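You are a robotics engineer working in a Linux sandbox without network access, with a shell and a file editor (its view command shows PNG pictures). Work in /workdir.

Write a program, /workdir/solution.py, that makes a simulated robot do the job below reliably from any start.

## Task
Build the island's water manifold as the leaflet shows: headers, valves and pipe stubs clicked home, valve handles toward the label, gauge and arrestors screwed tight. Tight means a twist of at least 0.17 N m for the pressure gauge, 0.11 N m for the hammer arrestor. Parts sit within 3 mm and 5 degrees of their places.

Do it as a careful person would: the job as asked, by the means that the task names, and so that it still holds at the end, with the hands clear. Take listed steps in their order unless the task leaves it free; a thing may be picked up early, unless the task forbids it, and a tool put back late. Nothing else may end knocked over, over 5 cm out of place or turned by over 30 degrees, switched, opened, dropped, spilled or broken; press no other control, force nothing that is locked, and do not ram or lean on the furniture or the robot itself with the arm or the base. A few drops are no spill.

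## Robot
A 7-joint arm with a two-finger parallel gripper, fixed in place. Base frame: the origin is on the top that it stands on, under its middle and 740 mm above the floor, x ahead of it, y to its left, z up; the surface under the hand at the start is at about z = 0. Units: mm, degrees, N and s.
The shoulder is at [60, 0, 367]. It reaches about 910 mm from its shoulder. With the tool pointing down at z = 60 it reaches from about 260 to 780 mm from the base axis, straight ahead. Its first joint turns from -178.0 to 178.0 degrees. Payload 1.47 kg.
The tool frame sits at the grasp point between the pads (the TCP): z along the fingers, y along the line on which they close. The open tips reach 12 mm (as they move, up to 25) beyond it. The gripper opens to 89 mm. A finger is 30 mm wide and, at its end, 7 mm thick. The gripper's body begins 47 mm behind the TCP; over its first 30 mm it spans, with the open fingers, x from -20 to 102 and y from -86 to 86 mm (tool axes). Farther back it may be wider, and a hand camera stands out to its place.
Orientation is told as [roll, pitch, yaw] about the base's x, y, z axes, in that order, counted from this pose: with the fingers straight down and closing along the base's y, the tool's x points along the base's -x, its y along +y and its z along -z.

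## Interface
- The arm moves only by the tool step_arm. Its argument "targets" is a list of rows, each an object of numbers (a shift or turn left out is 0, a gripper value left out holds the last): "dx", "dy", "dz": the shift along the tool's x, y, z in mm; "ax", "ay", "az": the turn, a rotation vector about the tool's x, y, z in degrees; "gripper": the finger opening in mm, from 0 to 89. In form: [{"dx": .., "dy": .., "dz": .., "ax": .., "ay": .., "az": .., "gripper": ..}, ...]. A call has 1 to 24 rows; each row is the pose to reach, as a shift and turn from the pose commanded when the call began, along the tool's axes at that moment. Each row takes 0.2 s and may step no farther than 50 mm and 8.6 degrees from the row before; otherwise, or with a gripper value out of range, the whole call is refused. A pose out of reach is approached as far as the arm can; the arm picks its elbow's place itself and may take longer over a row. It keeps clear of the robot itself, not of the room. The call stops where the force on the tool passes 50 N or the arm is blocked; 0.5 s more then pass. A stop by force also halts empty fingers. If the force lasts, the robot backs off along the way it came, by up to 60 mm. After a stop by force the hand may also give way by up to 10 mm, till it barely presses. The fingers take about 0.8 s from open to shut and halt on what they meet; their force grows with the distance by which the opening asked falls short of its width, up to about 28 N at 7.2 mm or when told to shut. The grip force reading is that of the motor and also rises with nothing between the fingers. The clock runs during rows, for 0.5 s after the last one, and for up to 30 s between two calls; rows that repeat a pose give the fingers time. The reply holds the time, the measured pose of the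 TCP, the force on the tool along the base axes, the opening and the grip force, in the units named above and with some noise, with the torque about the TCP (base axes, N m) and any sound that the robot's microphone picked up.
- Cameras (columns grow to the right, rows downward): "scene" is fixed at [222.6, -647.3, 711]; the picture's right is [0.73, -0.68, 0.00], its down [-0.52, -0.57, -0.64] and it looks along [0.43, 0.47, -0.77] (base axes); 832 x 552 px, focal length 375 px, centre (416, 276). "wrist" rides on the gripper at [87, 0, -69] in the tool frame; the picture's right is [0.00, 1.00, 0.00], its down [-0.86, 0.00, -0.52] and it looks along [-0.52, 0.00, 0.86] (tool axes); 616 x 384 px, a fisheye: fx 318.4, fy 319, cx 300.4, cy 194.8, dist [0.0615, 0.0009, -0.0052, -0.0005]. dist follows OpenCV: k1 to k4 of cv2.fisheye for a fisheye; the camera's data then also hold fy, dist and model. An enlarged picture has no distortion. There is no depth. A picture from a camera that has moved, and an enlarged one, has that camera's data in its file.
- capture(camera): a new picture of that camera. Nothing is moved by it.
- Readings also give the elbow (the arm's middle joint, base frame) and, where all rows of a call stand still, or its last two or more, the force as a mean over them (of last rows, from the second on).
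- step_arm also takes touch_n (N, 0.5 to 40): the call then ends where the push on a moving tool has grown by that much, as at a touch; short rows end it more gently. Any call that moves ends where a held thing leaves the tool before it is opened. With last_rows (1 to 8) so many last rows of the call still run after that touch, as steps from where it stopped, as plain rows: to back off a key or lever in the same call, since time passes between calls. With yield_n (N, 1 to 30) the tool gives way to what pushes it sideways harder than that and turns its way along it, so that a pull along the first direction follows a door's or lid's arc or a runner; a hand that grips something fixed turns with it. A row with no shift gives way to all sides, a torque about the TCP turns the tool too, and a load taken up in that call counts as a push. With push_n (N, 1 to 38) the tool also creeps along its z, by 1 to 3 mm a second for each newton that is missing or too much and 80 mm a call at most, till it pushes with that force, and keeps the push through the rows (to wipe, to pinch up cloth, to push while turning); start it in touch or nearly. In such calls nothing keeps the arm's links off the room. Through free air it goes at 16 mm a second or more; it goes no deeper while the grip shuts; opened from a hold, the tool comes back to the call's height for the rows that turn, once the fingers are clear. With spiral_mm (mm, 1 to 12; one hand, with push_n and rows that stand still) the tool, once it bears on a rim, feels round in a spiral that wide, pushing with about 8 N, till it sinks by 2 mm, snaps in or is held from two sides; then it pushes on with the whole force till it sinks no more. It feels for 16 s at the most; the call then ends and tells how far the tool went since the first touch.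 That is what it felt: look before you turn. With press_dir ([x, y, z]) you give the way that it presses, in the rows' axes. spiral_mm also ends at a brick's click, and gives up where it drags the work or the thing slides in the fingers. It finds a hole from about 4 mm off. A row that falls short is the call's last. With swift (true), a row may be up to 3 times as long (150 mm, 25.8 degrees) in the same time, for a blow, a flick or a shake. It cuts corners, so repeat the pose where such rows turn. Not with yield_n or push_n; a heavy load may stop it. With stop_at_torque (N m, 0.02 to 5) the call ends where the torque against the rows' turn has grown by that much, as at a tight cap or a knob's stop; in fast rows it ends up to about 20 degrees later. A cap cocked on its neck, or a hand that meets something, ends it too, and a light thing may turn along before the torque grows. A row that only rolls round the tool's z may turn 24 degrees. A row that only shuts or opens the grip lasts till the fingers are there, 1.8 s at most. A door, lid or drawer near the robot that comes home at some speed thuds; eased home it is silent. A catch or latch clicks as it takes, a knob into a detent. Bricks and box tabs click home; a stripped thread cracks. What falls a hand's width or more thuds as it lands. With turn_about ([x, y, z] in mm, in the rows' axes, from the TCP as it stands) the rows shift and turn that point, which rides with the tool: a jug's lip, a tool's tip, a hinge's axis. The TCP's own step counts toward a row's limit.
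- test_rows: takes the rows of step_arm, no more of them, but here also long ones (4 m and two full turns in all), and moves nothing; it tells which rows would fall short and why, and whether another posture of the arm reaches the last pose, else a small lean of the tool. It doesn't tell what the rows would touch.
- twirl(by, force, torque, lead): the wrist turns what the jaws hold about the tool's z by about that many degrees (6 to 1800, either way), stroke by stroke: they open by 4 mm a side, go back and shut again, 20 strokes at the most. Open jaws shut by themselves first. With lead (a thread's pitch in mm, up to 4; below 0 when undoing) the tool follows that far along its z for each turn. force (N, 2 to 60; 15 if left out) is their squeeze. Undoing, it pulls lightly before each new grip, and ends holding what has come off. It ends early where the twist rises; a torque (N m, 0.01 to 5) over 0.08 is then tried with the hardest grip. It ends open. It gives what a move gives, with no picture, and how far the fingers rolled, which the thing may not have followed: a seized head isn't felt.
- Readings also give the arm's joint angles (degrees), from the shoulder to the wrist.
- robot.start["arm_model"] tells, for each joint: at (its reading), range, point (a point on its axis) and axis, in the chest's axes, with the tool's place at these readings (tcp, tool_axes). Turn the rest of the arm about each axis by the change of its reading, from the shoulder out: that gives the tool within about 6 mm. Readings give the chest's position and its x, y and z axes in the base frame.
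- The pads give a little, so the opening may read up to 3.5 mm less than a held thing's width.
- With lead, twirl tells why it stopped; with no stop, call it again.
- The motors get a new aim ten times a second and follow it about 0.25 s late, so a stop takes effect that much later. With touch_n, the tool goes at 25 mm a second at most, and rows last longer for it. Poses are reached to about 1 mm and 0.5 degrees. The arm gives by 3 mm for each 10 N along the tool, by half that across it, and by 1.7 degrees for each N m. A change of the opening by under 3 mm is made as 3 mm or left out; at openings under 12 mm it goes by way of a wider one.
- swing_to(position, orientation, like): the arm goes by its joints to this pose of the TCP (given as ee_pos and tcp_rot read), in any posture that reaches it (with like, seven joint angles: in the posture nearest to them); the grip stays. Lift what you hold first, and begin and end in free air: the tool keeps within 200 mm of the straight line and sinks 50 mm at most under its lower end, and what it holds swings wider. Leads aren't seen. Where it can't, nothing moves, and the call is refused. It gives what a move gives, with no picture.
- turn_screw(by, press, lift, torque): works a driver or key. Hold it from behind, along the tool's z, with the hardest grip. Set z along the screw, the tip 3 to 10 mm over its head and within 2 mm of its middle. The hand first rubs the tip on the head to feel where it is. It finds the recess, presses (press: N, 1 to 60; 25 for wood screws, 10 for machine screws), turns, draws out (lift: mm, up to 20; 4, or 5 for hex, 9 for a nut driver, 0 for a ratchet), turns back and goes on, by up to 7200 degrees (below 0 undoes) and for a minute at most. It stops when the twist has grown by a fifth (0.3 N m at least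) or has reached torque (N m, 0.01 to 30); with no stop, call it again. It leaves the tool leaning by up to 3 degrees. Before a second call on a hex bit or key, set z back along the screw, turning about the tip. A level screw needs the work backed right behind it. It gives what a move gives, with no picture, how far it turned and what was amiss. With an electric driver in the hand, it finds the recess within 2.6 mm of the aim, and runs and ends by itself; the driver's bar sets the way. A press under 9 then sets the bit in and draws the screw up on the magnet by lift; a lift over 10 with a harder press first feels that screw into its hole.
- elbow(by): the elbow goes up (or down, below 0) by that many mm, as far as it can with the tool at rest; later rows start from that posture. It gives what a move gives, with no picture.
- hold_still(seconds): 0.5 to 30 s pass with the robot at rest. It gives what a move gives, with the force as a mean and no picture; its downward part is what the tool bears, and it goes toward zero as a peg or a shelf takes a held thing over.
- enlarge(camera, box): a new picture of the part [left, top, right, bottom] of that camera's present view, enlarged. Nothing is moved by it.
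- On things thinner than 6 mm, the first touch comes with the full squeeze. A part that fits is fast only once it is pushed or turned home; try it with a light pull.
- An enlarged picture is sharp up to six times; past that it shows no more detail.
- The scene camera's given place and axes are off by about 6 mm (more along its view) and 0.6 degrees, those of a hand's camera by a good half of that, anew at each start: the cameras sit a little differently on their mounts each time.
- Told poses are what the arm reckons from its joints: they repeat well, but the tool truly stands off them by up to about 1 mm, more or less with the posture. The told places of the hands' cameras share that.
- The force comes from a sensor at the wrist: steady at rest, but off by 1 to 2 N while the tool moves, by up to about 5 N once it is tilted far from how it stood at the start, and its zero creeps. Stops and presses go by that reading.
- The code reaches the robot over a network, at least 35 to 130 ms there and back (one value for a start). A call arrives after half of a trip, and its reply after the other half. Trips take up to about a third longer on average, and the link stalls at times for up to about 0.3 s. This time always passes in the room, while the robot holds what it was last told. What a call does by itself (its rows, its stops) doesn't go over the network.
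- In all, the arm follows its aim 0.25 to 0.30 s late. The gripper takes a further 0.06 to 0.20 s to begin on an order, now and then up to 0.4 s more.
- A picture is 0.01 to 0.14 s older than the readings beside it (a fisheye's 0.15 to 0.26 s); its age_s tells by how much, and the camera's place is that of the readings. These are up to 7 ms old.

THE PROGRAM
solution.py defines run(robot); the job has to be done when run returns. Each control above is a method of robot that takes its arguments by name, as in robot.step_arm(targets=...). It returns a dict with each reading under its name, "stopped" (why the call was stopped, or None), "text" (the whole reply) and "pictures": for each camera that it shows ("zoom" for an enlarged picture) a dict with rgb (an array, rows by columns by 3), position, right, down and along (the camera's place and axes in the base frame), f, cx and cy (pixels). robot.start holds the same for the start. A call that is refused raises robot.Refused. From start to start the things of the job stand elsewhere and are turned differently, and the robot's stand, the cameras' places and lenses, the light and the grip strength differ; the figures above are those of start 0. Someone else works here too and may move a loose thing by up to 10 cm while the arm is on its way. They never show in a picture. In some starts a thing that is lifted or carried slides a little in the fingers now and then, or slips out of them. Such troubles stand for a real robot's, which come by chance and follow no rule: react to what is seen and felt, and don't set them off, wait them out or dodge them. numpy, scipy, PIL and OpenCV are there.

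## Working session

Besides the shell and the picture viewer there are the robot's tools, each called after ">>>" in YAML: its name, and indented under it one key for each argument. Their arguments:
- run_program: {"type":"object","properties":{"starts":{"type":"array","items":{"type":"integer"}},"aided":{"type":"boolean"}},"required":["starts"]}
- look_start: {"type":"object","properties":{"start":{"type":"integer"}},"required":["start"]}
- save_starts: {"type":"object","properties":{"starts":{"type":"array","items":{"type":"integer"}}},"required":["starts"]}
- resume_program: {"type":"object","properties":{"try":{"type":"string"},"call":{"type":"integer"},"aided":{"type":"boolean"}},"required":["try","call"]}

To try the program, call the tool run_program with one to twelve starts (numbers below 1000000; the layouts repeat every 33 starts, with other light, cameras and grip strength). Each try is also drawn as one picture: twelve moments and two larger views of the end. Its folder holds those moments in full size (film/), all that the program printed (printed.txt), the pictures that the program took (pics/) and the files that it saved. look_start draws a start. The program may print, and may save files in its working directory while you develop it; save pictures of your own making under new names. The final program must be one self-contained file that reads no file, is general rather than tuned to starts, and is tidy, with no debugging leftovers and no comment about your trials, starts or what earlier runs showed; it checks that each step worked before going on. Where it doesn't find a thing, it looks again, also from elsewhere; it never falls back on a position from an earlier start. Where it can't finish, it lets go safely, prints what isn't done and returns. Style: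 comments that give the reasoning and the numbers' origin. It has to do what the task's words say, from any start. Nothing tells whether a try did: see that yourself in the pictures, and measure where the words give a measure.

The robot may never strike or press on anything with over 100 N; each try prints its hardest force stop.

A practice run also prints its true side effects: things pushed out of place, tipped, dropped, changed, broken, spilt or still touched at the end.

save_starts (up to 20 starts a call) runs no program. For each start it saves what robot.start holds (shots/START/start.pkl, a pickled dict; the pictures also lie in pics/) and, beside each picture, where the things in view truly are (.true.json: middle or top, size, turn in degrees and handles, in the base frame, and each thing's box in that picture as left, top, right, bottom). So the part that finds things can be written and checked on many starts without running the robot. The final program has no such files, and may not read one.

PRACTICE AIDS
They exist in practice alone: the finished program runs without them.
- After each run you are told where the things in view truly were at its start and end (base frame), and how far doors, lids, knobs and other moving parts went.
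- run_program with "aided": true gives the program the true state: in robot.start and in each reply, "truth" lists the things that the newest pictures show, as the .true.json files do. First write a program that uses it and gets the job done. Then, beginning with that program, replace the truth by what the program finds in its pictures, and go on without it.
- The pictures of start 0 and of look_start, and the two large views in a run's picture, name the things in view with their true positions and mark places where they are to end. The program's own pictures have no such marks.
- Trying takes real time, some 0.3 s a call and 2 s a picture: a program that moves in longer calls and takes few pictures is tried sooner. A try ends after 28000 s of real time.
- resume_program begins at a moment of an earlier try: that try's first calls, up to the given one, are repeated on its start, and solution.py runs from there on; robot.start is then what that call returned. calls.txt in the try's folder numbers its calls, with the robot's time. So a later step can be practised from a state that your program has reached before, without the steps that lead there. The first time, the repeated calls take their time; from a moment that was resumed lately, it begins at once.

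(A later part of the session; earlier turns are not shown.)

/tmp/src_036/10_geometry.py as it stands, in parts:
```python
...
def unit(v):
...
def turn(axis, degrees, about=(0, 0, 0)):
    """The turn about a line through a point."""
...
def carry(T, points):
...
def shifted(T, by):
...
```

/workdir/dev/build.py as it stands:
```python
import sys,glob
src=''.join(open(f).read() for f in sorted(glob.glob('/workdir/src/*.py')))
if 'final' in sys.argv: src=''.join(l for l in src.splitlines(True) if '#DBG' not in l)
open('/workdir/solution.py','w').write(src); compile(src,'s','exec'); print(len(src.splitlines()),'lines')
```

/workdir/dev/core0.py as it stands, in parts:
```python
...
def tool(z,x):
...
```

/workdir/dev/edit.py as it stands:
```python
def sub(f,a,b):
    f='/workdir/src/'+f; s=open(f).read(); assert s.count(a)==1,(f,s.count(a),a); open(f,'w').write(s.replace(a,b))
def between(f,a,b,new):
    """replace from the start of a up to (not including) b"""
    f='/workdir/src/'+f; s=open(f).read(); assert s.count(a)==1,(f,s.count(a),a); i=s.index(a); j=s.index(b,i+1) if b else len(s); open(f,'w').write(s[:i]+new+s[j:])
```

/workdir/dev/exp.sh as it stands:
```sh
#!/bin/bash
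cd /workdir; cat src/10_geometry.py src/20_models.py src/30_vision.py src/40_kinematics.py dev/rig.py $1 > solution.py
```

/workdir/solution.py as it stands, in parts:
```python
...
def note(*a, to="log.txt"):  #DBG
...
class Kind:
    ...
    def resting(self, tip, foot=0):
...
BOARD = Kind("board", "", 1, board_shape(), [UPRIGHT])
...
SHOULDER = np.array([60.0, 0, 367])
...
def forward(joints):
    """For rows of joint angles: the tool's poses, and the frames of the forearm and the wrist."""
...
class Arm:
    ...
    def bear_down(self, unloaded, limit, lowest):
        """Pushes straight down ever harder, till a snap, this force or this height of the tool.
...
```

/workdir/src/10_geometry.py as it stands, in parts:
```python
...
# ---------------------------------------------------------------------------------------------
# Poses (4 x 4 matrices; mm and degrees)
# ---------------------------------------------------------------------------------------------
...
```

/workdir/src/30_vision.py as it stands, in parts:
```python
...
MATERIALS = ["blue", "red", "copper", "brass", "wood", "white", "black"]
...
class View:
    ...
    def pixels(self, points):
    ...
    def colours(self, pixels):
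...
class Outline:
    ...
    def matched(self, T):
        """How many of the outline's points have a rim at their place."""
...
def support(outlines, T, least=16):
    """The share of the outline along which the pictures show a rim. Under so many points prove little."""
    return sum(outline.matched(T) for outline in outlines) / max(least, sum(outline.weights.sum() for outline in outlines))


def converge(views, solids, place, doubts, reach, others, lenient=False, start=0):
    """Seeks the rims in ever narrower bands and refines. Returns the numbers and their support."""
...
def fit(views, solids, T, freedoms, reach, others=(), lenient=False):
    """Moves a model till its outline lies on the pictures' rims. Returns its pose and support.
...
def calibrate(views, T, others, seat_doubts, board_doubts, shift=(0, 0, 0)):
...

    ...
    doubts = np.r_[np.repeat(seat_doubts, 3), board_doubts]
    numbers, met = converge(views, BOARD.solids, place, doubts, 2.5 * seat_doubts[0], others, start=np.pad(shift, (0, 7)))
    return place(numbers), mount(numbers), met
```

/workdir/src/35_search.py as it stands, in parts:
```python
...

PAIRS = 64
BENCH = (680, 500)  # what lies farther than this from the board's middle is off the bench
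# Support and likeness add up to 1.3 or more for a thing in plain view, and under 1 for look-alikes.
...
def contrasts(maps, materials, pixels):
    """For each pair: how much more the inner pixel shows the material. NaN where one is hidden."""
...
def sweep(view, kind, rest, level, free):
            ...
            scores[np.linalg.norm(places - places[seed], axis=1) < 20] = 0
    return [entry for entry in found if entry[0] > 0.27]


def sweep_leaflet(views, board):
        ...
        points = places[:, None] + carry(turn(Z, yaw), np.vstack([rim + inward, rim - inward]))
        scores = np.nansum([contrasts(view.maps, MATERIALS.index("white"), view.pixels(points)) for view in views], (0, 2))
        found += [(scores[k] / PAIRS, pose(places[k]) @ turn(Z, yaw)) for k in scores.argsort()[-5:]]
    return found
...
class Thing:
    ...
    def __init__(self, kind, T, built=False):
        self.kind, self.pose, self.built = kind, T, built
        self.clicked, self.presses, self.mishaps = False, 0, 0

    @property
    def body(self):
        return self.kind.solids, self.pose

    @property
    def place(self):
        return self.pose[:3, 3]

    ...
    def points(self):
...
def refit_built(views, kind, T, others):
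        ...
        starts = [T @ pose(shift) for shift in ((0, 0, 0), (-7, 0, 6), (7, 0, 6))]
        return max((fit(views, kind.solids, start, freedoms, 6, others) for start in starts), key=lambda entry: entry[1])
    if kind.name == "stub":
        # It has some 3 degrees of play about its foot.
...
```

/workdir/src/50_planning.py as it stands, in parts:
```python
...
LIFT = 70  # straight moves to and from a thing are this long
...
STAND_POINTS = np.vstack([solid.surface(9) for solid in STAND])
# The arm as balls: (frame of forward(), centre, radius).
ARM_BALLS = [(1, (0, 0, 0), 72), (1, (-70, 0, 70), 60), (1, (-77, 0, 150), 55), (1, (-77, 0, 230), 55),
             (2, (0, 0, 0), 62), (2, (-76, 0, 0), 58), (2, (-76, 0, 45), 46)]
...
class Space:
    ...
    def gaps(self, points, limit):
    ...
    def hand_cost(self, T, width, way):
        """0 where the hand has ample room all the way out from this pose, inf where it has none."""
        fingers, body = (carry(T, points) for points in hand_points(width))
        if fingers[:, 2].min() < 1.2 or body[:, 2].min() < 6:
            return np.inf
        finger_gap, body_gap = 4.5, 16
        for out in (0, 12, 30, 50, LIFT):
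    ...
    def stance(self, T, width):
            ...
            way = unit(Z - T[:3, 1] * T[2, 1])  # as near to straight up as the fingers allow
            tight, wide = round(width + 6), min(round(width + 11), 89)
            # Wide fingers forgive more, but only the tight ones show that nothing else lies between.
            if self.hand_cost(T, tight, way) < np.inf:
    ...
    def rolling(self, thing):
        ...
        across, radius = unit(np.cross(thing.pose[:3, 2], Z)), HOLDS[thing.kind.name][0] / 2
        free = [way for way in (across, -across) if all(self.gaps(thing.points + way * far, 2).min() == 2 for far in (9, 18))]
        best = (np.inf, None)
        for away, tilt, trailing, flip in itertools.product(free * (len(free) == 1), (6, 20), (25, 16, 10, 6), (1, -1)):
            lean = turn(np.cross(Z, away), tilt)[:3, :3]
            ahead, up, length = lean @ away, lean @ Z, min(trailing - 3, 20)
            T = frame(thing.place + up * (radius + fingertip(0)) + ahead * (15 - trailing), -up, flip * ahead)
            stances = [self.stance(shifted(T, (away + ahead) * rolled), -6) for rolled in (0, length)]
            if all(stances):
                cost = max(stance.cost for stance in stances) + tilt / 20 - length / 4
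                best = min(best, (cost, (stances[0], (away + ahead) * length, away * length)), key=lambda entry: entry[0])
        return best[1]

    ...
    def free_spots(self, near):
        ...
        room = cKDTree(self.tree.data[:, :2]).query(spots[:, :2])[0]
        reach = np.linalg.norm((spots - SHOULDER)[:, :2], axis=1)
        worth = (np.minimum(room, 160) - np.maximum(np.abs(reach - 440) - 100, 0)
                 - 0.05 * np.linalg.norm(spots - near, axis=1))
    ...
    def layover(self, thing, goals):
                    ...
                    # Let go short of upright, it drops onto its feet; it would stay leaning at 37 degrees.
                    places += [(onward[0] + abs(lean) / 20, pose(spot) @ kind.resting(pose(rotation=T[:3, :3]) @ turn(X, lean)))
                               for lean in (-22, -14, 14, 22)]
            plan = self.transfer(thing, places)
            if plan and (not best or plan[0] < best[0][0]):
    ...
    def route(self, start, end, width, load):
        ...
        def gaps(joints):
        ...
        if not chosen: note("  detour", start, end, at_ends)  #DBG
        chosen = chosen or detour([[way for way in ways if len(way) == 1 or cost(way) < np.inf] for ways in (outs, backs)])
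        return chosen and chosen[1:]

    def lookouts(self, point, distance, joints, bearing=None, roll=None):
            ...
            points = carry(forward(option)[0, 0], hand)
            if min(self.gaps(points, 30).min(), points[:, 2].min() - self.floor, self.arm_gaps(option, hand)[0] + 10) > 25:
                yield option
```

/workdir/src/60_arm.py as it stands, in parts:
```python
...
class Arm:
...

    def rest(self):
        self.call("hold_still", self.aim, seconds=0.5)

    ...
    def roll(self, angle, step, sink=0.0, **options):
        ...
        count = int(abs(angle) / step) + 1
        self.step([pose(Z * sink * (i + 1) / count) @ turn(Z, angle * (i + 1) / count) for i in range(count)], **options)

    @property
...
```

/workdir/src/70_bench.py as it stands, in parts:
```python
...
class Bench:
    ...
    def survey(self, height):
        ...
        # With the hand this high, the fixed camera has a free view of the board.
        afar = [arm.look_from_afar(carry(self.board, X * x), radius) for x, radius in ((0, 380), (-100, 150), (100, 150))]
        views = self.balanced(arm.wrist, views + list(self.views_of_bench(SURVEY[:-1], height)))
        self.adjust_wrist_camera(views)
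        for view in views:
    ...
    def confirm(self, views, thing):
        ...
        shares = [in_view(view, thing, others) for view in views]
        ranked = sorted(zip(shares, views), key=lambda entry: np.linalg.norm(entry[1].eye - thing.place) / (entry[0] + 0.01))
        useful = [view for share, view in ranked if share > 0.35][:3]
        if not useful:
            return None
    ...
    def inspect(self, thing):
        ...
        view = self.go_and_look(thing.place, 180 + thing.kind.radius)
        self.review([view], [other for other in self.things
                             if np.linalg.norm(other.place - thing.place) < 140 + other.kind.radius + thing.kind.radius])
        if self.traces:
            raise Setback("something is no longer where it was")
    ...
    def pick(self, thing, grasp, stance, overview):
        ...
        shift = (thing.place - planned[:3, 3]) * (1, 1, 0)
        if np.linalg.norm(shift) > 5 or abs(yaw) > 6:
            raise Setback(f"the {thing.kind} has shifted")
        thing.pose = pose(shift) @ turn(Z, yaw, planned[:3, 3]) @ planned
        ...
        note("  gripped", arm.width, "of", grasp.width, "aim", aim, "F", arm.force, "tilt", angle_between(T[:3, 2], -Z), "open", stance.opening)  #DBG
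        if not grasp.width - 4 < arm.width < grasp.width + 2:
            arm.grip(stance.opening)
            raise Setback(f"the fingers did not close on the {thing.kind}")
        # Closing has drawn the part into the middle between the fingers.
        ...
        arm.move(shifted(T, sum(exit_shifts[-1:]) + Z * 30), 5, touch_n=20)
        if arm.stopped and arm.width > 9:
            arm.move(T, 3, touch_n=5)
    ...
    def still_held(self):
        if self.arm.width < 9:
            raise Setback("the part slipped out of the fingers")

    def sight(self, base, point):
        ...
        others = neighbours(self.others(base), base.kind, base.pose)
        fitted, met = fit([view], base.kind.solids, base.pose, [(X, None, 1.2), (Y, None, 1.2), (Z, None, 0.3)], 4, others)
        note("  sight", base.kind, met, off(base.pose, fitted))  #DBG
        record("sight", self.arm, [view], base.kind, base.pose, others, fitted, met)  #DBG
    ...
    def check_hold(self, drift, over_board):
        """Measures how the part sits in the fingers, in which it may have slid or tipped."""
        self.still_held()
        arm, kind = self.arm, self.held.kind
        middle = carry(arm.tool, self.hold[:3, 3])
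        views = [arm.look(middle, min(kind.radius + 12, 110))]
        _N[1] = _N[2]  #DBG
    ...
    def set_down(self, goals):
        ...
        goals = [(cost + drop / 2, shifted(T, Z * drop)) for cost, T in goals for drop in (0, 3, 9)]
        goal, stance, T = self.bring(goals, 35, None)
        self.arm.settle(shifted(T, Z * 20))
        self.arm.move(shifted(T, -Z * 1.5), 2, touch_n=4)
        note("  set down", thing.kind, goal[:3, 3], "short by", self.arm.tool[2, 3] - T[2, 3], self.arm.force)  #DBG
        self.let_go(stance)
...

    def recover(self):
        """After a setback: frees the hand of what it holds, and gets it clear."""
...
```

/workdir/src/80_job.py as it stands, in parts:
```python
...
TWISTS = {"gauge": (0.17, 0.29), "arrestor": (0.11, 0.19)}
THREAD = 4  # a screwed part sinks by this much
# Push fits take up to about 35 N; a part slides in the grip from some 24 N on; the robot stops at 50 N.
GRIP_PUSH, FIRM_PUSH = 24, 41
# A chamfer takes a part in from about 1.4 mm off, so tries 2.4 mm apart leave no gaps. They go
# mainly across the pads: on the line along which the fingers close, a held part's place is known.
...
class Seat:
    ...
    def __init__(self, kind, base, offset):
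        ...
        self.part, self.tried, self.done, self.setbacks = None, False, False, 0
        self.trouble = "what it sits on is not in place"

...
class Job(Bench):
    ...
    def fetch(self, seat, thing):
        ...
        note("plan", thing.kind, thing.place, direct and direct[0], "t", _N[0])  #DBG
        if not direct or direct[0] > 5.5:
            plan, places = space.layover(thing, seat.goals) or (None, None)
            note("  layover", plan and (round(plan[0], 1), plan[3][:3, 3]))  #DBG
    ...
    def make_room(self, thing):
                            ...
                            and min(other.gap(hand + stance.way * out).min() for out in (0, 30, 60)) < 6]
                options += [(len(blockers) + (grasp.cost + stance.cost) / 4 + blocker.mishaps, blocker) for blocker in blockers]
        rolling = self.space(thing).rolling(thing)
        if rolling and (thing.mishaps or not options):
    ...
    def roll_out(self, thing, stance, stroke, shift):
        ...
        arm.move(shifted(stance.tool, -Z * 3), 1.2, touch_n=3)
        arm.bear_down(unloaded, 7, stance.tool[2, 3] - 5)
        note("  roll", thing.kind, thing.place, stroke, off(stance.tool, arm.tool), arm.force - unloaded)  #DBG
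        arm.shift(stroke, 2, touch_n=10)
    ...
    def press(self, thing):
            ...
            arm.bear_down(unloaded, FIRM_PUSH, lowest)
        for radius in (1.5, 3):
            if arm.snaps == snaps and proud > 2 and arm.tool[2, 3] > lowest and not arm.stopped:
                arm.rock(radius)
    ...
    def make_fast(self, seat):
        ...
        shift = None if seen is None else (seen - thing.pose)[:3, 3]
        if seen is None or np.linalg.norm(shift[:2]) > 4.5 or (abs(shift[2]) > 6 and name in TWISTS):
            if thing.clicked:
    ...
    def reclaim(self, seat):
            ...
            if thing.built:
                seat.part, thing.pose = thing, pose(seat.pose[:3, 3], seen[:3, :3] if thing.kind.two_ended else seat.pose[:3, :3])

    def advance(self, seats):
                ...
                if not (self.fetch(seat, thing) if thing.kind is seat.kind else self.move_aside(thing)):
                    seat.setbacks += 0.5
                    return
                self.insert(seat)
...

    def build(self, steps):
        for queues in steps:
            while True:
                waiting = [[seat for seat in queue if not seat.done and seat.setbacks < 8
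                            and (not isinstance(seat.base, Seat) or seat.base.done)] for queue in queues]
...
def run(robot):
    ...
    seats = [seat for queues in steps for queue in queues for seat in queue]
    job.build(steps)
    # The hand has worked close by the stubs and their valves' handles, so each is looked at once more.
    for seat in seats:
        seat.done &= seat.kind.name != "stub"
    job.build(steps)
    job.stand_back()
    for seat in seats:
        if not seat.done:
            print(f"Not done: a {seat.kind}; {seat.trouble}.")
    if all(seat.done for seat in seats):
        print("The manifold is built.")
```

```bash
cd /workdir && grep -v '#DBG' -H -n src/*.py | awk -F: '{l=$0; sub(/^[^:]*:[^:]*:/,"",l); if (length(l)>120) print $1":"$2":"length(l)}' | tr '\n' ' '; echo; grep -n 'f"[^"]*\ba {' src/*.py | cut -c1-160
```

```text
src/30_vision.py:251:123 src/30_vision.py:293:122 src/35_search.py:127:123 src/35_search.py:311:121 src/50_planning.py:175:126 src/50_planning.py:184:122 src/50_planning.py:257:128 src/50_planning.py:350:123 src/50_planning.py:374:123 src/60_arm.py:105:121 src/70_bench.py:79:122 src/70_bench.py:154:125 src/70_bench.py:205:121 src/70_bench.py:273:123 src/70_bench.py:352:130 src/80_job.py:122:128 src/80_job.py:424:130 
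src/80_job.py:329:            raise Setback(f"no room to grip a {thing.kind} in its seat")
src/80_job.py:350:                raise Setback(f"the handle of a {thing.kind} can't be made out")
src/80_job.py:359:        raise Setback(f"the handle of a {thing.kind} does not come round to the label")
src/80_job.py:373:        raise Setback(f"a {seat.kind} does not stand upright")
src/80_job.py:501:            print(f"Not done: a {seat.kind}; {seat.trouble}.")
```

```bash
cd /workdir && f=$(grep -l "stroke 1078 0.53" runs/0{39,40,42}_*/log.txt); echo $f; grep -B12 -A2 "stroke 1078 0.53" $f | cut -c1-170; f=$(grep -l "'pop'" runs/0{37,39,40,42}_*/log.txt); echo $f; grep -B8 -A4 "'pop'" $f | cut -c1-170
```

```text
runs/039_start87/log.txt
  stroke 150 0.01 F [ 1.  -5.6  5.3] z -0.49
  stroke 301 0.01 F [ 1.7 -4.5  2. ] z -0.39
  stroke 451 0.02 F [ 1.1 -2.6  0.3] z -0.99
  stroke 601 0.03 F [ 1.7 -6.1  4.8] z -1.19
  stroke 751 0.02 F [ 0.4 -3.7  3.4] z -1.09
  stroke 902 -0.01 F [-0.  -0.3 -0.2] z -1.29
  stroke 1052 0.05 F [-0.6 -1.   2.3] z -0.99
   ! 797.20 step_arm {'stop_at_torque': 0.11900000000000001} {'stopped': 'stopped in row 3: the torque grew by the amount asked; the commanded pose is now the measu'}
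  stroke 1067 -0.18 F [-0.8  0.6  0.5] z -0.29
  stroke 1070 0.18 F [0.1 0.4 0.3] z -0.29
  stroke 1073 0.18 F [-0.3  0.4  0.5] z -0.29
  stroke 1076 0.18 F [-0.3  0.1  0.5] z -0.29
  stroke 1078 0.53 F [0.3 0.1 0.8] z -0.29
DONE arrestor t 804.50 cpu 166.10
plan red valve [ 325.1 -271.8   13.2] 2.48 t 820.80
runs/040_start62/log.txt
   ! 768.40 step_arm {'touch_n': 5} {'stopped': 'stopped in row 10: the force on the tool changed by as much as was asked; the commanded po'}
  insert gauge of 8 [0. 0.] F [0.1 0.3 1.2] [-0.4 -0.3  1.3] d=[-0.4 -0.3  1.3] r=[ 0.1 -0.1 -0.1] tilt 34.87
  pushed d=[-0.4 -0.3  1.2] r=[ 0.1 -0.1 -0.1] [0.6 0.4 7.8] 0
   ! 773.70 step_arm {'touch_n': 8} {'stopped': 'stopped in row 3: the force on the tool changed by as much as was asked; the commanded pos'}
  side 1 0.10 [-0.3  0.6 -0.5]
   ! 775.10 step_arm {'touch_n': 8} {'stopped': 'stopped in row 3: the force on the tool changed by as much as was asked; the commanded pos'}
  side -1 0.00 [ 0.  -0.8 -0.3]
SETBACK gauge the gauge stands on the rim of its seat t 776.00
   ! 777.10 step_arm {'touch_n': 15} {'stopped': 'stopped in row 3: the force on the tool changed by as much as was asked; the commanded pos', 'heard': 'pop'}
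  hold gauge still 27.94 0.21 d=[-0.1 -0.  -0.2] r=[-0.4  0.3 -0. ]
  hold gauge slid 85.21 0.61 d=[-2.6 -3.4  0.7] r=[-11.7   8.5   0. ]
   ! 796.80 step_arm {'touch_n': 4} {'stopped': 'stopped in row 11: the force on the tool changed by as much as was asked; the commanded po'}
  set down gauge [ 45.4 359.8  25.5] short by 2.10 [ 0.4 -0.3  0.1]
```

```bash
cd /workdir && cp -r src /tmp/src_042 && cat > src/00_about.py <<'E'
"""Builds the island's water manifold in the leaflet's order: headers, gauge and arrestors, valves, stubs.

All things are found in the pictures, by fitting solid models to the rims of their colours. The board
serves to calibrate both cameras. A part is looked at just before it is taken, again in the fingers
over its seat, and a last time when it is built in. A push fit counts as home only at its click, a
thread as tight only by the twist at the wrist. A step that doesn't work is a Setback: the hand gets
clear, what is missing is looked for anew, and the step is tried again.

Lengths are in mm, angles in degrees, forces in N and twists in N m. A plan's costs have no unit: an
easy grasp or posture costs under 1, and one at the edge of what can be done costs 2 to 4.
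"""

E
cat > /tmp/e.py <<'E'
from edit import *
sub('10_geometry.py','# Poses (4 x 4 matrices; mm and degrees)','# Poses (4 x 4 matrices) and solids')
sub('30_vision.py','''    return sum(outline.matched(T) for outline in outlines) / max(least, sum(outline.weights.sum() for outline in outlines))
''','''    whole = sum(outline.weights.sum() for outline in outlines)
    return sum(outline.matched(T) for outline in outlines) / max(least, whole)
''')
sub('30_vision.py','''    numbers, met = converge(views, BOARD.solids, place, doubts, 2.5 * seat_doubts[0], others, start=np.pad(shift, (0, 7)))
''','''    numbers, met = converge(views, BOARD.solids, place, doubts, 2.5 * seat_doubts[0], others,
                            start=np.pad(shift, (0, 7)))
''')
sub('35_search.py','''        scores = np.nansum([contrasts(view.maps, MATERIALS.index("white"), view.pixels(points)) for view in views], (0, 2))
''','''        pale = [contrasts(view.maps, MATERIALS.index("white"), view.pixels(points)) for view in views]
        scores = np.nansum(pale, (0, 2))
''')
sub('35_search.py','''        return max((fit(views, kind.solids, start, freedoms, 6, others) for start in starts), key=lambda entry: entry[1])
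''','''        fits = [fit(views, kind.solids, start, freedoms, 6, others) for start in starts]
        return max(fits, key=lambda entry: entry[1])
''')
sub('50_planning.py','''        free = [way for way in (across, -across) if all(self.gaps(thing.points + way * far, 2).min() == 2 for far in (9, 18))]
        best = (np.inf, None)
        for away, tilt, trailing, flip in itertools.product(free * (len(free) == 1), (6, 20), (25, 16, 10, 6), (1, -1)):
''','''        free = [way for way in (across, -across)
                if all(self.gaps(thing.points + way * far, 2).min() == 2 for far in (9, 18))]
        if len(free) != 1:
            return None
        away, best = free[0], (np.inf, None)
        for tilt, trailing, flip in itertools.product((6, 20), (25, 16, 10, 6), (1, -1)):
''')
sub('50_planning.py','''                best = min(best, (cost, (stances[0], (away + ahead) * length, away * length)), key=lambda entry: entry[0])
''','''                if cost < best[0]:
                    best = (cost, (stances[0], (away + ahead) * length, away * length))
''')
sub('50_planning.py','''                    places += [(onward[0] + abs(lean) / 20, pose(spot) @ kind.resting(pose(rotation=T[:3, :3]) @ turn(X, lean)))
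                               for lean in (-22, -14, 14, 22)]
''','''                    for lean in (-22, -14, 14, 22):
                        leaning = kind.resting(pose(rotation=T[:3, :3]) @ turn(X, lean))
                        places.append((onward[0] + abs(lean) / 20, pose(spot) @ leaning))
''')
sub('50_planning.py','''        chosen = chosen or detour([[way for way in ways if len(way) == 1 or cost(way) < np.inf] for ways in (outs, backs)])
''','''        chosen = chosen or detour([[way for way in ways if len(way) == 1 or cost(way) < np.inf]
                                   for ways in (outs, backs)])
''')
sub('50_planning.py','''            if min(self.gaps(points, 30).min(), points[:, 2].min() - self.floor, self.arm_gaps(option, hand)[0] + 10) > 25:
''','''            hand_gap = min(self.gaps(points, 30).min(), points[:, 2].min() - self.floor)
            if hand_gap > 25 and self.arm_gaps(option, hand)[0] > 15:
''')
sub('60_arm.py','''        self.step([pose(Z * sink * (i + 1) / count) @ turn(Z, angle * (i + 1) / count) for i in range(count)], **options)
''','''        shares = np.arange(1, count + 1) / count
        self.step([pose(Z * sink * share) @ turn(Z, angle * share) for share in shares], **options)
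''')
sub('60_arm.py','''    @property
    def down(self):
        return (self.aim[:3, :3].T @ -Z).tolist()

''','')
sub('70_bench.py','''        afar = [arm.look_from_afar(carry(self.board, X * x), radius) for x, radius in ((0, 380), (-100, 150), (100, 150))]
''','''        afar = [arm.look_from_afar(carry(self.board, X * x), radius)
                for x, radius in ((0, 380), (-100, 150), (100, 150))]
''')
sub('70_bench.py','''        ranked = sorted(zip(shares, views), key=lambda entry: np.linalg.norm(entry[1].eye - thing.place) / (entry[0] + 0.01))
''','''        ranked = sorted(zip(shares, views),
                        key=lambda entry: np.linalg.norm(entry[1].eye - thing.place) / (entry[0] + 0.01))
''')
sub('70_bench.py','''        self.review([view], [other for other in self.things
                             if np.linalg.norm(other.place - thing.place) < 140 + other.kind.radius + thing.kind.radius])
''','''        reach = 140 + thing.kind.radius  # of the hand, round the part's middle
        self.review([view], [other for other in self.things
                             if np.linalg.norm(other.place - thing.place) < reach + other.kind.radius])
''')
sub('70_bench.py','''        fitted, met = fit([view], base.kind.solids, base.pose, [(X, None, 1.2), (Y, None, 1.2), (Z, None, 0.3)], 4, others)
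''','''        freedoms = [(X, None, 1.2), (Y, None, 1.2), (Z, None, 0.3)]
        fitted, met = fit([view], base.kind.solids, base.pose, freedoms, 4, others)
''')
sub('70_bench.py','''        if not grasp.width - 4 < arm.width < grasp.width + 2:
            arm.grip(stance.opening)
''','''        # The pads give, so the opening may read up to 3.5 mm under the part's width.
        if not grasp.width - 4 < arm.width < grasp.width + 2:
            if arm.empty:
                self.forget(thing)
            arm.grip(stance.opening)
''')
sub('70_bench.py','if arm.stopped and arm.width > 9:','if arm.stopped and not arm.empty:')
sub('70_bench.py','        if self.arm.width < 9:\n','        if self.arm.empty:\n')
between('70_bench.py','    def recover(self):',None,'''    def give_up_held(self):
        """The held part has left the fingers; it is to be looked for from here."""
        self.held.pose = self.arm.tool @ self.hold
        self.forget(self.held)
        self.held = None

    def recover(self):
        """After a setback: frees the hand of what it holds, and gets it clear."""
        arm = self.arm
        if self.held and arm.empty:
            self.give_up_held()
        if self.held:
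            try:
                # A part that sticks in its seat comes out, or slides from the fingers, within 45 N.
                clear = shifted(arm.aim, Z * 40)
                for _ in range(3):
                    if arm.miss(clear) > 3:
                        arm.move(clear, 5, touch_n=15)
                space = self.space()
                self.set_down([(0, T) for spot in space.free_spots(arm.tool[:3, 3])
                               for T in space.perches(self.held.kind, spot)])
            except (Setback, arm.robot.Refused):
                note("  recover:", traceback.format_exc().splitlines()[-1])  #DBG
                # With no better place in reach, it is lowered till it touches what is under it.
                if not arm.empty:
                    arm.shift(-Z * arm.tool[2, 3], 3, touch_n=4)
                    arm.grip(arm.width + 10)
                self.give_up_held()
        if arm.tool[2, 3] < 200:
            arm.shift(unit(Z - arm.tool[:3, 1] * arm.tool[2, 1]) * min(LIFT, 200 - arm.tool[2, 3]), 6, touch_n=15)
''')
sub('60_arm.py','''    def rest(self):
''','''    @property
    def empty(self):
        """Whether shut fingers hold nothing: on the thinnest part, a stub, they read 12 mm and more."""
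        return self.width < 9

    def rest(self):
''')
sub('80_job.py','''                options += [(len(blockers) + (grasp.cost + stance.cost) / 4 + blocker.mishaps, blocker) for blocker in blockers]
''','''                cost = len(blockers) + (grasp.cost + stance.cost) / 4
                options += [(cost + blocker.mishaps, blocker) for blocker in blockers]
''')
sub('80_job.py','''                seat.part, thing.pose = thing, pose(seat.pose[:3, 3], seen[:3, :3] if thing.kind.two_ended else seat.pose[:3, :3])
''','''                turned = seen if thing.kind.two_ended else seat.pose
                seat.part, thing.pose = thing, pose(seat.pose[:3, 3], turned[:3, :3])
''')
sub('80_job.py','no room to grip a {thing.kind}','no room to grip the {thing.kind}')
sub('80_job.py',"the handle of a {thing.kind} can't","the handle of the {thing.kind} can't")
sub('80_job.py',"the handle of a {thing.kind} does","the handle of the {thing.kind} does")
sub('80_job.py','f"a {seat.kind} does not stand','f"the {seat.kind} does not stand')
sub('80_job.py','''                    seat.setbacks += 0.5
''','''                    seat.setbacks, seat.trouble = seat.setbacks + 0.5, "no way to its seat was found"
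''')
sub('80_job.py','''    def build(self, steps):
        for queues''','''    def build(self, steps):
        """Works through the steps in their order. A seat is given up after so many setbacks."""
        for queues''')
sub('80_job.py','seat.setbacks < 8','seat.setbacks < PATIENCE')
sub('80_job.py','''THREAD = 4  # a screwed part sinks by this much
''','''THREAD = 4  # a screwed part sinks by this much
PATIENCE = 12  # setbacks at one seat; a part that slips or is moved costs up to three
''')
between('80_job.py','''    job.build(steps)
    # The hand has worked''',None,'''    try:
        job.build(steps)
        # The hand has worked close by the stubs and their valves' handles, so each is looked at once more.
        for seat in seats:
            seat.done &= seat.kind.name != "stub"
        job.build(steps)
    except Exception as error:  # whatever it is, the hand still has to let go and get clear
        note(traceback.format_exc())  #DBG
        print(f"The work is broken off: {error!r}.")
    job.stand_back()
    for seat in seats:
        if not seat.done:
            print(f"Not done: one {seat.kind} ({seat.trouble}).")
    if all(seat.done for seat in seats):
        print("The manifold is built.")
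''')
sub('80_job.py','''self.trouble = "what it sits on is not in place"''','''self.trouble = "the work has not come that far"''')
E
dev/py /tmp/e.py && grep -n "\.down\b" src/*.py; python3 dev/build.py final && awk 'length>120' solution.py | wc -l
cat > dev/lint.py <<'E'
import ast,re,sys
src=open('/workdir/solution.py').read(); tree=ast.parse(src)
# names defined but never used (module level, methods), locals assigned but never read, unused arguments
loads={n.id for n in ast.walk(tree) if isinstance(n,ast.Name) and isinstance(n.ctx,ast.Load)}|{n.attr for n in ast.walk(tree) if isinstance(n,ast.Attribute) and isinstance(n.ctx,ast.Load)}
for n in ast.walk(tree):
    if isinstance(n,(ast.FunctionDef,ast.ClassDef)) and n.name not in loads and not n.name.startswith('__') and n.name!='run': print('unused def',n.name,n.lineno)
    if isinstance(n,ast.Attribute) and isinstance(n.ctx,ast.Store) and n.attr not in loads: print('unused attr',n.attr,n.lineno)
for n in tree.body:
    for m in ast.walk(n) if isinstance(n,(ast.Assign,ast.Import,ast.ImportFrom)) else []:
        if isinstance(m,ast.Name) and isinstance(m.ctx,ast.Store) and m.id not in loads: print('unused global',m.id)
        if isinstance(m,ast.alias) and (m.asname or m.name) not in loads: print('unused import',m.name)
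for f in ast.walk(tree):
    if isinstance(f,ast.FunctionDef):
        ld={n.id for n in ast.walk(f) if isinstance(n,ast.Name) and isinstance(n.ctx,ast.Load)}
        st={n.id for n in ast.walk(f) if isinstance(n,ast.Name) and isinstance(n.ctx,ast.Store)}|{a.arg for a in f.args.args}
        for v in st-ld-{'_','self'}: print('unused local',v,'in',f.name,f.lineno)
import builtins
defined={n.id for n in ast.walk(tree) if isinstance(n,ast.Name) and isinstance(n.ctx,ast.Store)}|{n.name for n in ast.walk(tree) if isinstance(n,(ast.FunctionDef,ast.ClassDef,ast.ExceptHandler))}|{a.arg for a in ast.walk(tree) if isinstance(a,ast.arg)}|{(a.asname or a.name) for a in ast.walk(tree) if isinstance(a,ast.alias)}|set(dir(builtins))
print('undefined',{n.id for n in ast.walk(tree) if isinstance(n,ast.Name) and isinstance(n.ctx,ast.Load)}-defined)
E
python3 dev/lint.py; grep -n -i "truth\|pickle\|open(\|DBG\|note(\|trial\|start [0-9]" solution.py | cut -c1-140
```

```text
2634 lines
0
unused local goal in set_down 2111
undefined set()
```

```bash
cd /workdir && cat > /tmp/e.py <<'E'
from edit import *
sub('70_bench.py','''        goal, stance, T = self.bring(goals, 35, None)
''','''        _, stance, T = self.bring(goals, 35, None)
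''')
sub('70_bench.py','''note("  set down", thing.kind, goal[:3, 3], "short by"''','''note("  set down", thing.kind, T[:3, 3], "short by"''')
sub('70_bench.py','''        if np.linalg.norm(shift) > 5 or abs(yaw) > 6:
''','''        if np.linalg.norm(shift) > 5 or abs(yaw) > 6:  # more than the open fingers have to spare
''')
sub('70_bench.py','''        """Measures how the part sits in the fingers, in which it may have slid or tipped."""
''','''        """Measures how the part sits in the fingers, in which it may have slid or tipped.

        drift is how far the seat lies off its supposed place, by the arm's present reckoning.
        """
''')
sub('35_search.py','''        self.clicked, self.presses, self.mishaps = False, 0, 0
''','''        self.clicked, self.presses = False, 0
        self.mishaps = 0  # each one changes the next choice of grasp and of view
''')
sub('35_search.py','''    return [entry for entry in found if entry[0] > 0.27]
''','''    # The true thing scores 0.4 and more even in shadow; this only spares the fit the hopeless ones.
    return [entry for entry in found if entry[0] > 0.27]
''')
sub('35_search.py','''PAIRS = 64
''','''PAIRS = 64  # of probes for each thing: enough for its smallest patch of colour to get a few
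''')
sub('50_planning.py','''# The arm as balls: (frame of forward(), centre, radius).
''','''# The arm as balls that enclose it in the fixed camera's pictures: (frame of forward(), centre, radius).
''')
sub('50_planning.py','''        """0 where the hand has ample room all the way out from this pose, inf where it has none."""
''','''        """0 where the hand has ample room all the way out from this pose, inf where it has none.

        Poses are reached to 1 mm, so the fingers need 1.5 mm; the body, which is modelled roughly, needs 5.
        """
''')
sub('50_planning.py','''        reach = np.linalg.norm((spots - SHOULDER)[:, :2], axis=1)
''','''        # Within 100 mm of a reach of 440, the hand can slant to all sides.
        reach = np.linalg.norm((spots - SHOULDER)[:, :2], axis=1)
''')
sub('50_planning.py','''            tight, wide = round(width + 6), min(round(width + 11), 89)
''','''            tight, wide = round(width + 6), min(round(width + 11), 89)  # a thing's place is good to 2 mm
''')
sub('80_job.py','''        if not direct or direct[0] > 5.5:
''','''        # A plan that costs this much is cramped in more than one way; a layover may open a roomier one.
        if not direct or direct[0] > 5.5:
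''')
sub('80_job.py','''        arm.bear_down(unloaded, 7, stance.tool[2, 3] - 5)
''','''        arm.bear_down(unloaded, 7, stance.tool[2, 3] - 5)  # enough for the pads not to skid
''')
sub('80_job.py','''        for radius in (1.5, 3):
''','''        # One that stands proud and hasn't clicked is cocked on its seat.
        for radius in (1.5, 3):
''')
sub('80_job.py','''        if seen is None or np.linalg.norm(shift[:2]) > 4.5 or''','''        # 4.5 mm are the 3 that are allowed, and the error of the pictures.
        if seen is None or np.linalg.norm(shift[:2]) > 4.5 or''')
sub('80_job.py','''GRIP_PUSH, FIRM_PUSH = 24, 41
''','''GRIP_PUSH, FIRM_PUSH = 24, 41
''')
E
dev/py /tmp/e.py && python3 dev/build.py final && python3 dev/lint.py && awk 'length>120' solution.py | wc -l; cat runs/0{39,40,42}_*/log.txt | grep -c candidate; python3 dev/build.py
```

```text
2646 lines
undefined set()
0
1077
2742 lines
```

```bash
cd /workdir && cat > /tmp/e.py <<'E'
from edit import *
sub('35_search.py','''    # The true thing scores 0.4 and more even in shadow; this only spares the fit the hopeless ones.
''','''    # The bar is low, so that things in shadow or half hidden stay in; the fit decides on them.
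''')
sub('50_planning.py','''        # Within 100 mm of a reach of 440, the hand can slant to all sides.
''','''        # 440 mm from the shoulder is about the middle of the arm's reach with the fingers down.
''')
E
dev/py /tmp/e.py && python3 dev/build.py && ls RESUME 2>/dev/null
```

```text
2742 lines
```

>>> run_program:
  starts: [33001,77391,165007,256649,396009,660010]

```text
start 33001: the program ran to its end; ended at 2118 s after 1295 calls; force stops 0; side effects: none; picture: runs/043_start33001/film.png
truly, at the start (base frame, mm): cold header middle [264.0, 206.0, 31.0], turned 5.0 degrees; hot header middle [281.0, 291.0, 31.0], turned -5.0 degrees; hammer arrestor middle [425.0, 334.0, 13.0], turned -109.0 degrees; hammer arrestor middle [396.0, 95.0, 13.0], turned 77.0 degrees; pressure gauge middle [315.0, 505.0, 26.0], turned -64.0 degrees; blue valve middle [136.0, -546.0, 13.0], turned -15.0 degrees; blue valve middle [350.0, -398.0, 13.0], turned -126.0 degrees; blue valve middle [86.0, -259.0, 13.0], turned 20.0 degrees; red valve middle [419.0, -89.0, 13.0], turned 31.0 degrees; red valve middle [461.0, -393.0, 13.0], turned -175.0 degrees; blue pipe stub middle [220.0, -475.0, 48.0], turned -90.0 degrees; blue pipe stub middle [320.0, -475.0, 48.0], turned -90.0 degrees; blue pipe stub middle [420.0, -475.0, 48.0], turned -90.0 degrees; red pipe stub middle [270.0, -475.0, 48.0], turned -90.0 degrees; red pipe stub middle [370.0, -475.0, 48.0], turned -90.0 degrees; pipe holder middle [320.0, -475.0, 15.0], turned -90.0 degrees
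truly, at the end (base frame, mm): cold header middle [215.0, -54.0, 52.0], turned -90.0 degrees; hot header middle [315.0, -90.0, 52.0], turned -90.0 degrees; hammer arrestor middle [315.0, -7.0, 109.0], turned -59.0 degrees; hammer arrestor middle [215.0, -7.0, 109.0], turned 85.0 degrees; pressure gauge middle [215.0, 63.0, 86.0], turned -25.0 degrees; blue valve middle [207.0, -65.0, 93.0], turned -89.0 degrees; blue valve middle [207.0, -185.0, 93.0], turned -92.0 degrees; blue valve middle [207.0, -125.0, 93.0], turned -92.0 degrees; red valve middle [307.0, -125.0, 93.0], turned -88.0 degrees; red valve middle [307.0, -185.0, 93.0], turned -89.0 degrees; blue pipe stub middle [215.0, -185.0, 143.0], turned 27.0 degrees; blue pipe stub middle [215.0, -125.0, 143.0], turned -22.0 degrees; blue pipe stub middle [215.0, -65.0, 143.0], turned -172.0 degrees; red pipe stub middle [315.0, -125.0, 143.0], turned 21.0 degrees; red pipe stub middle [315.0, -185.0, 143.0], turned 64.0 degrees; manifold leaflet middle [577.0, -112.0, 133.0], turned -90.0 degrees
The manifold is built.

start 77391: the program ran to its end; ended at 2065 s after 1309 calls; force stops 0; side effects: none; picture: runs/043_start77391/film.png
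truly, at the start (base frame, mm): cold header middle [275.0, 101.0, 31.0], turned 6.0 degrees; hot header middle [271.0, 197.0, 31.0], turned 0.0 degrees; hammer arrestor middle [386.0, -24.0, 13.0], turned 170.0 degrees; hammer arrestor middle [466.0, 271.0, 13.0], turned -62.0 degrees; pressure gauge middle [147.0, 307.0, 26.0], turned 33.0 degrees; blue valve middle [292.0, -386.0, 13.0], turned 108.0 degrees; blue valve middle [565.0, -416.0, 13.0], turned -164.0 degrees; blue valve middle [376.0, -510.0, 13.0], turned -65.0 degrees; red valve middle [508.0, -544.0, 13.0], turned -52.0 degrees; red valve middle [426.0, -326.0, 13.0], turned 110.0 degrees; blue pipe stub middle [172.0, -590.0, 48.0], turned -105.0 degrees; blue pipe stub middle [269.0, -616.0, 48.0], turned -105.0 degrees; blue pipe stub middle [365.0, -641.0, 48.0], turned -105.0 degrees; red pipe stub middle [220.0, -603.0, 48.0], turned -105.0 degrees; red pipe stub middle [317.0, -628.0, 48.0], turned -105.0 degrees; pipe holder middle [269.0, -616.0, 15.0], turned -105.0 degrees
truly, at the end (base frame, mm): cold header middle [215.0, -154.0, 52.0], turned -90.0 degrees; hot header middle [315.0, -190.0, 52.0], turned -90.0 degrees; hammer arrestor middle [315.0, -107.0, 109.0], turned -11.0 degrees; hammer arrestor middle [215.0, -107.0, 109.0], turned 28.0 degrees; pressure gauge middle [215.0, -37.0, 86.0], turned -28.0 degrees; blue valve middle [207.0, -225.0, 93.0], turned -89.0 degrees; blue valve middle [207.0, -285.0, 93.0], turned -89.0 degrees; blue valve middle [207.0, -165.0, 93.0], turned -91.0 degrees; red valve middle [307.0, -285.0, 93.0], turned -92.0 degrees; red valve middle [307.0, -225.0, 93.0], turned -89.0 degrees; blue pipe stub middle [215.0, -225.0, 143.0], turned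 40.0 degrees; blue pipe stub middle [215.0, -285.0, 143.0], turned -4.0 degrees; blue pipe stub middle [215.0, -165.0, 143.0], turned 116.0 degrees; red pipe stub middle [315.0, -285.0, 143.0], turned 76.0 degrees; red pipe stub middle [315.0, -225.0, 143.0], turned 160.0 degrees; manifold leaflet middle [549.0, -56.0, 133.0], turned -89.0 degrees
The manifold is built.

start 165007: the program ran to its end; ended at 2187 s after 1360 calls; force stops 2, the hardest at 50 N; side effects: none; picture: runs/043_start165007/film.png
truly, at the start (base frame, mm): cold header middle [140.0, 290.0, 31.0], turned 47.0 degrees; hot header middle [80.0, 354.0, 20.0], turned -136.0 degrees; hammer arrestor middle [16.0, 487.0, 13.0], turned -7.0 degrees; hammer arrestor middle [83.0, 544.0, 13.0], turned -151.0 degrees; pressure gauge middle [259.0, 284.0, 26.0], turned 120.0 degrees; blue valve middle [462.0, 105.0, 13.0], turned 23.0 degrees; blue valve middle [398.0, -285.0, 13.0], turned -63.0 degrees; blue valve middle [574.0, 39.0, 13.0], turned -57.0 degrees; red valve middle [664.0, -32.0, 13.0], turned -40.0 degrees; red valve middle [279.0, -104.0, 15.0], turned 51.0 degrees; blue pipe stub middle [632.0, -236.0, 48.0], turned -32.0 degrees; blue pipe stub middle [685.0, -151.0, 48.0], turned -32.0 degrees; blue pipe stub middle [738.0, -66.0, 48.0], turned -32.0 degrees; red pipe stub middle [658.0, -193.0, 48.0], turned -32.0 degrees; red pipe stub middle [711.0, -108.0, 48.0], turned -32.0 degrees; manifold leaflet middle [527.0, 292.0, 133.0], turned -45.0 degrees
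truly, at the end (base frame, mm): cold header middle [261.0, 43.0, 52.0], turned -45.0 degrees; hot header middle [357.0, 89.0, 52.0], turned -45.0 degrees; hammer arrestor middle [298.0, 147.0, 109.0], turned 109.0 degrees; hammer arrestor middle [228.0, 77.0, 109.0], turned 8.0 degrees; pressure gauge middle [178.0, 126.0, 86.0], turned 59.0 degrees; blue valve middle [306.0, -13.0, 93.0], turned -44.0 degrees; blue valve middle [263.0, 30.0, 93.0], turned -44.0 degrees; blue valve middle [348.0, -55.0, 93.0], turned -44.0 degrees; red valve middle [376.0, 58.0, 93.0], turned -45.0 degrees; red valve middle [419.0, 16.0, 93.0], turned -45.0 degrees; blue pipe stub middle [269.0, 35.0, 143.0], turned 137.0 degrees; blue pipe stub middle [311.0, -7.0, 143.0], turned -170.0 degrees; blue pipe stub middle [353.0, -49.0, 143.0], turned 112.0 degrees; red pipe stub middle [382.0, 64.0, 143.0], turned -126.0 degrees; red pipe stub middle [424.0, 22.0, 143.0], turned 102.0 degrees; manifold leaflet middle [527.0, 292.0, 133.0], turned -45.0 degrees
The manifold is built.

start 256649: the program ran to its end; ended at 2109 s after 1283 calls; force stops 1, the hardest at 50 N; side effects: none; picture: runs/043_start256649/film.png
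truly, at the start (base frame, mm): cold header middle [278.0, 105.0, 31.0], turned -2.0 degrees; hot header middle [274.0, 175.0, 31.0], turned 4.0 degrees; hammer arrestor middle [435.0, 311.0, 13.0], turned -78.0 degrees; hammer arrestor middle [366.0, 358.0, 13.0], turned 9.0 degrees; pressure gauge middle [215.0, 352.0, 26.0], turned 104.0 degrees; blue valve middle [103.0, -321.0, 13.0], turned 108.0 degrees; blue valve middle [390.0, -286.0, 13.0], turned 170.0 degrees; blue valve middle [188.0, -429.0, 13.0], turned 20.0 degrees; red valve middle [86.0, -484.0, 13.0], turned 113.0 degrees; red valve middle [389.0, -395.0, 13.0], turned 132.0 degrees; blue pipe stub middle [228.0, -579.0, 48.0], turned -98.0 degrees; blue pipe stub middle [327.0, -593.0, 48.0], turned -98.0 degrees; blue pipe stub middle [426.0, -608.0, 48.0], turned -98.0 degrees; red pipe stub middle [277.0, -586.0, 48.0], turned -98.0 degrees; red pipe stub middle [376.0, -600.0, 48.0], turned -98.0 degrees; pipe holder middle [327.0, -593.0, 15.0], turned -98.0 degrees
truly, at the end (base frame, mm): cold header middle [215.0, -154.0, 52.0], turned -90.0 degrees; hot header middle [315.0, -190.0, 52.0], turned -90.0 degrees; hammer arrestor middle [215.0, -107.0, 109.0], turned -159.0 degrees; hammer arrestor middle [315.0, -107.0, 109.0], turned 7.0 degrees; pressure gauge middle [215.0, -37.0, 86.0], turned 51.0 degrees; blue valve middle [207.0, -165.0, 93.0], turned -89.0 degrees; blue valve middle [208.0, -285.0, 93.0], turned -89.0 degrees; blue valve middle [207.0, -225.0, 93.0], turned -89.0 degrees; red valve middle [307.0, -225.0, 93.0], turned -89.0 degrees; red valve middle [307.0, -285.0, 93.0], turned -89.0 degrees; blue pipe stub middle [215.0, -165.0, 143.0], turned 155.0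 degrees; blue pipe stub middle [215.0, -285.0, 143.0], turned 33.0 degrees; blue pipe stub middle [215.0, -225.0, 143.0], turned 109.0 degrees; red pipe stub middle [315.0, -225.0, 143.0], turned -176.0 degrees; red pipe stub middle [315.0, -285.0, 143.0], turned 175.0 degrees; manifold leaflet middle [560.0, -92.0, 133.0], turned -93.0 degrees
The manifold is built.

start 396009: the program ran to its end; ended at 2306 s after 1326 calls; force stops 0; side effects: none; picture: runs/043_start396009/film.png
truly, at the start (base frame, mm): cold header middle [287.0, 60.0, 31.0], turned 3.0 degrees; hot header middle [360.0, 178.0, 20.0], turned -2.0 degrees; hammer arrestor middle [218.0, 377.0, 12.0], turned 84.0 degrees; hammer arrestor middle [316.0, 281.0, 13.0], turned -179.0 degrees; pressure gauge middle [116.0, 407.0, 26.0], turned -151.0 degrees; blue valve middle [279.0, -456.0, 13.0], turned 43.0 degrees; blue valve middle [575.0, -429.0, 13.0], turned 172.0 degrees; blue valve middle [402.0, -178.0, 13.0], turned -126.0 degrees; red valve middle [495.0, -445.0, 13.0], turned -49.0 degrees; red valve middle [416.0, -538.0, 13.0], turned -168.0 degrees; blue pipe stub middle [140.0, -679.0, 48.0], turned -59.0 degrees; blue pipe stub middle [226.0, -628.0, 48.0], turned -59.0 degrees; blue pipe stub middle [312.0, -577.0, 48.0], turned -59.0 degrees; red pipe stub middle [183.0, -654.0, 48.0], turned -59.0 degrees; red pipe stub middle [269.0, -602.0, 48.0], turned -59.0 degrees; manifold leaflet middle [579.0, -148.0, 133.0], turned -89.0 degrees
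truly, at the end (base frame, mm): cold header middle [215.0, -154.0, 52.0], turned -90.0 degrees; hot header middle [315.0, -190.0, 52.0], turned -90.0 degrees; hammer arrestor middle [315.0, -107.0, 109.0], turned 66.0 degrees; hammer arrestor middle [215.0, -107.0, 109.0], turned -85.0 degrees; pressure gauge middle [215.0, -37.0, 86.0], turned 163.0 degrees; blue valve middle [207.0, -285.0, 93.0], turned -88.0 degrees; blue valve middle [207.0, -165.0, 93.0], turned -90.0 degrees; blue valve middle [207.0, -225.0, 93.0], turned -91.0 degrees; red valve middle [307.0, -284.0, 93.0], turned -92.0 degrees; red valve middle [307.0, -225.0, 93.0], turned -90.0 degrees; blue pipe stub middle [215.0, -164.0, 143.0], turned 137.0 degrees; blue pipe stub middle [215.0, -225.0, 143.0], turned 87.0 degrees; blue pipe stub middle [215.0, -285.0, 143.0], turned -174.0 degrees; red pipe stub middle [315.0, -225.0, 143.0], turned -152.0 degrees; red pipe stub middle [315.0, -284.0, 143.0], turned 51.0 degrees; manifold leaflet middle [579.0, -148.0, 133.0], turned -89.0 degrees
The manifold is built.

start 660010: the program ran to its end; ended at 1987 s after 1273 calls; force stops 1, the hardest at 50 N; side effects: none; picture: runs/043_start660010/film.png
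truly, at the start (base frame, mm): cold header middle [302.0, 179.0, 31.0], turned -4.0 degrees; hot header middle [546.0, 292.0, 20.0], turned 102.0 degrees; hammer arrestor middle [431.0, 82.0, 12.0], turned 143.0 degrees; hammer arrestor middle [379.0, 265.0, 13.0], turned -109.0 degrees; pressure gauge middle [333.0, 448.0, 26.0], turned -106.0 degrees; blue valve middle [270.0, -277.0, 13.0], turned 71.0 degrees; blue valve middle [128.0, -246.0, 13.0], turned -88.0 degrees; blue valve middle [211.0, -577.0, 13.0], turned 145.0 degrees; red valve middle [409.0, -212.0, 13.0], turned -162.0 degrees; red valve middle [535.0, -544.0, 13.0], turned 160.0 degrees; blue pipe stub middle [245.0, -454.0, 48.0], turned -93.0 degrees; blue pipe stub middle [345.0, -459.0, 48.0], turned -93.0 degrees; blue pipe stub middle [445.0, -464.0, 48.0], turned -93.0 degrees; red pipe stub middle [295.0, -456.0, 48.0], turned -93.0 degrees; red pipe stub middle [395.0, -461.0, 48.0], turned -93.0 degrees; pipe holder middle [345.0, -459.0, 15.0], turned -93.0 degrees
truly, at the end (base frame, mm): cold header middle [215.0, -54.0, 52.0], turned -90.0 degrees; hot header middle [315.0, -90.0, 52.0], turned -90.0 degrees; hammer arrestor middle [315.0, -7.0, 109.0], turned -38.0 degrees; hammer arrestor middle [215.0, -7.0, 109.0], turned 30.0 degrees; pressure gauge middle [215.0, 63.0, 86.0], turned 118.0 degrees; blue valve middle [207.0, -185.0, 93.0], turned -90.0 degrees; blue valve middle [207.0, -125.0, 93.0], turned -90.0 degrees; blue valve middle [207.0, -65.0, 93.0], turned -91.0 degrees; red valve middle [307.0, -125.0, 93.0], turned -90.0 degrees; red valve middle [307.0, -185.0, 93.0], turned -90.0 degrees; blue pipe stub middle [215.0, -185.0, 143.0], turned 21.0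 degrees; blue pipe stub middle [215.0, -125.0, 143.0], turned -14.0 degrees; blue pipe stub middle [215.0, -65.0, 143.0], turned 176.0 degrees; red pipe stub middle [315.0, -184.0, 143.0], turned -164.0 degrees; red pipe stub middle [315.0, -125.0, 143.0], turned -165.0 degrees; manifold leaflet middle [574.0, -70.0, 133.0], turned -90.0 degrees
The manifold is built.
```

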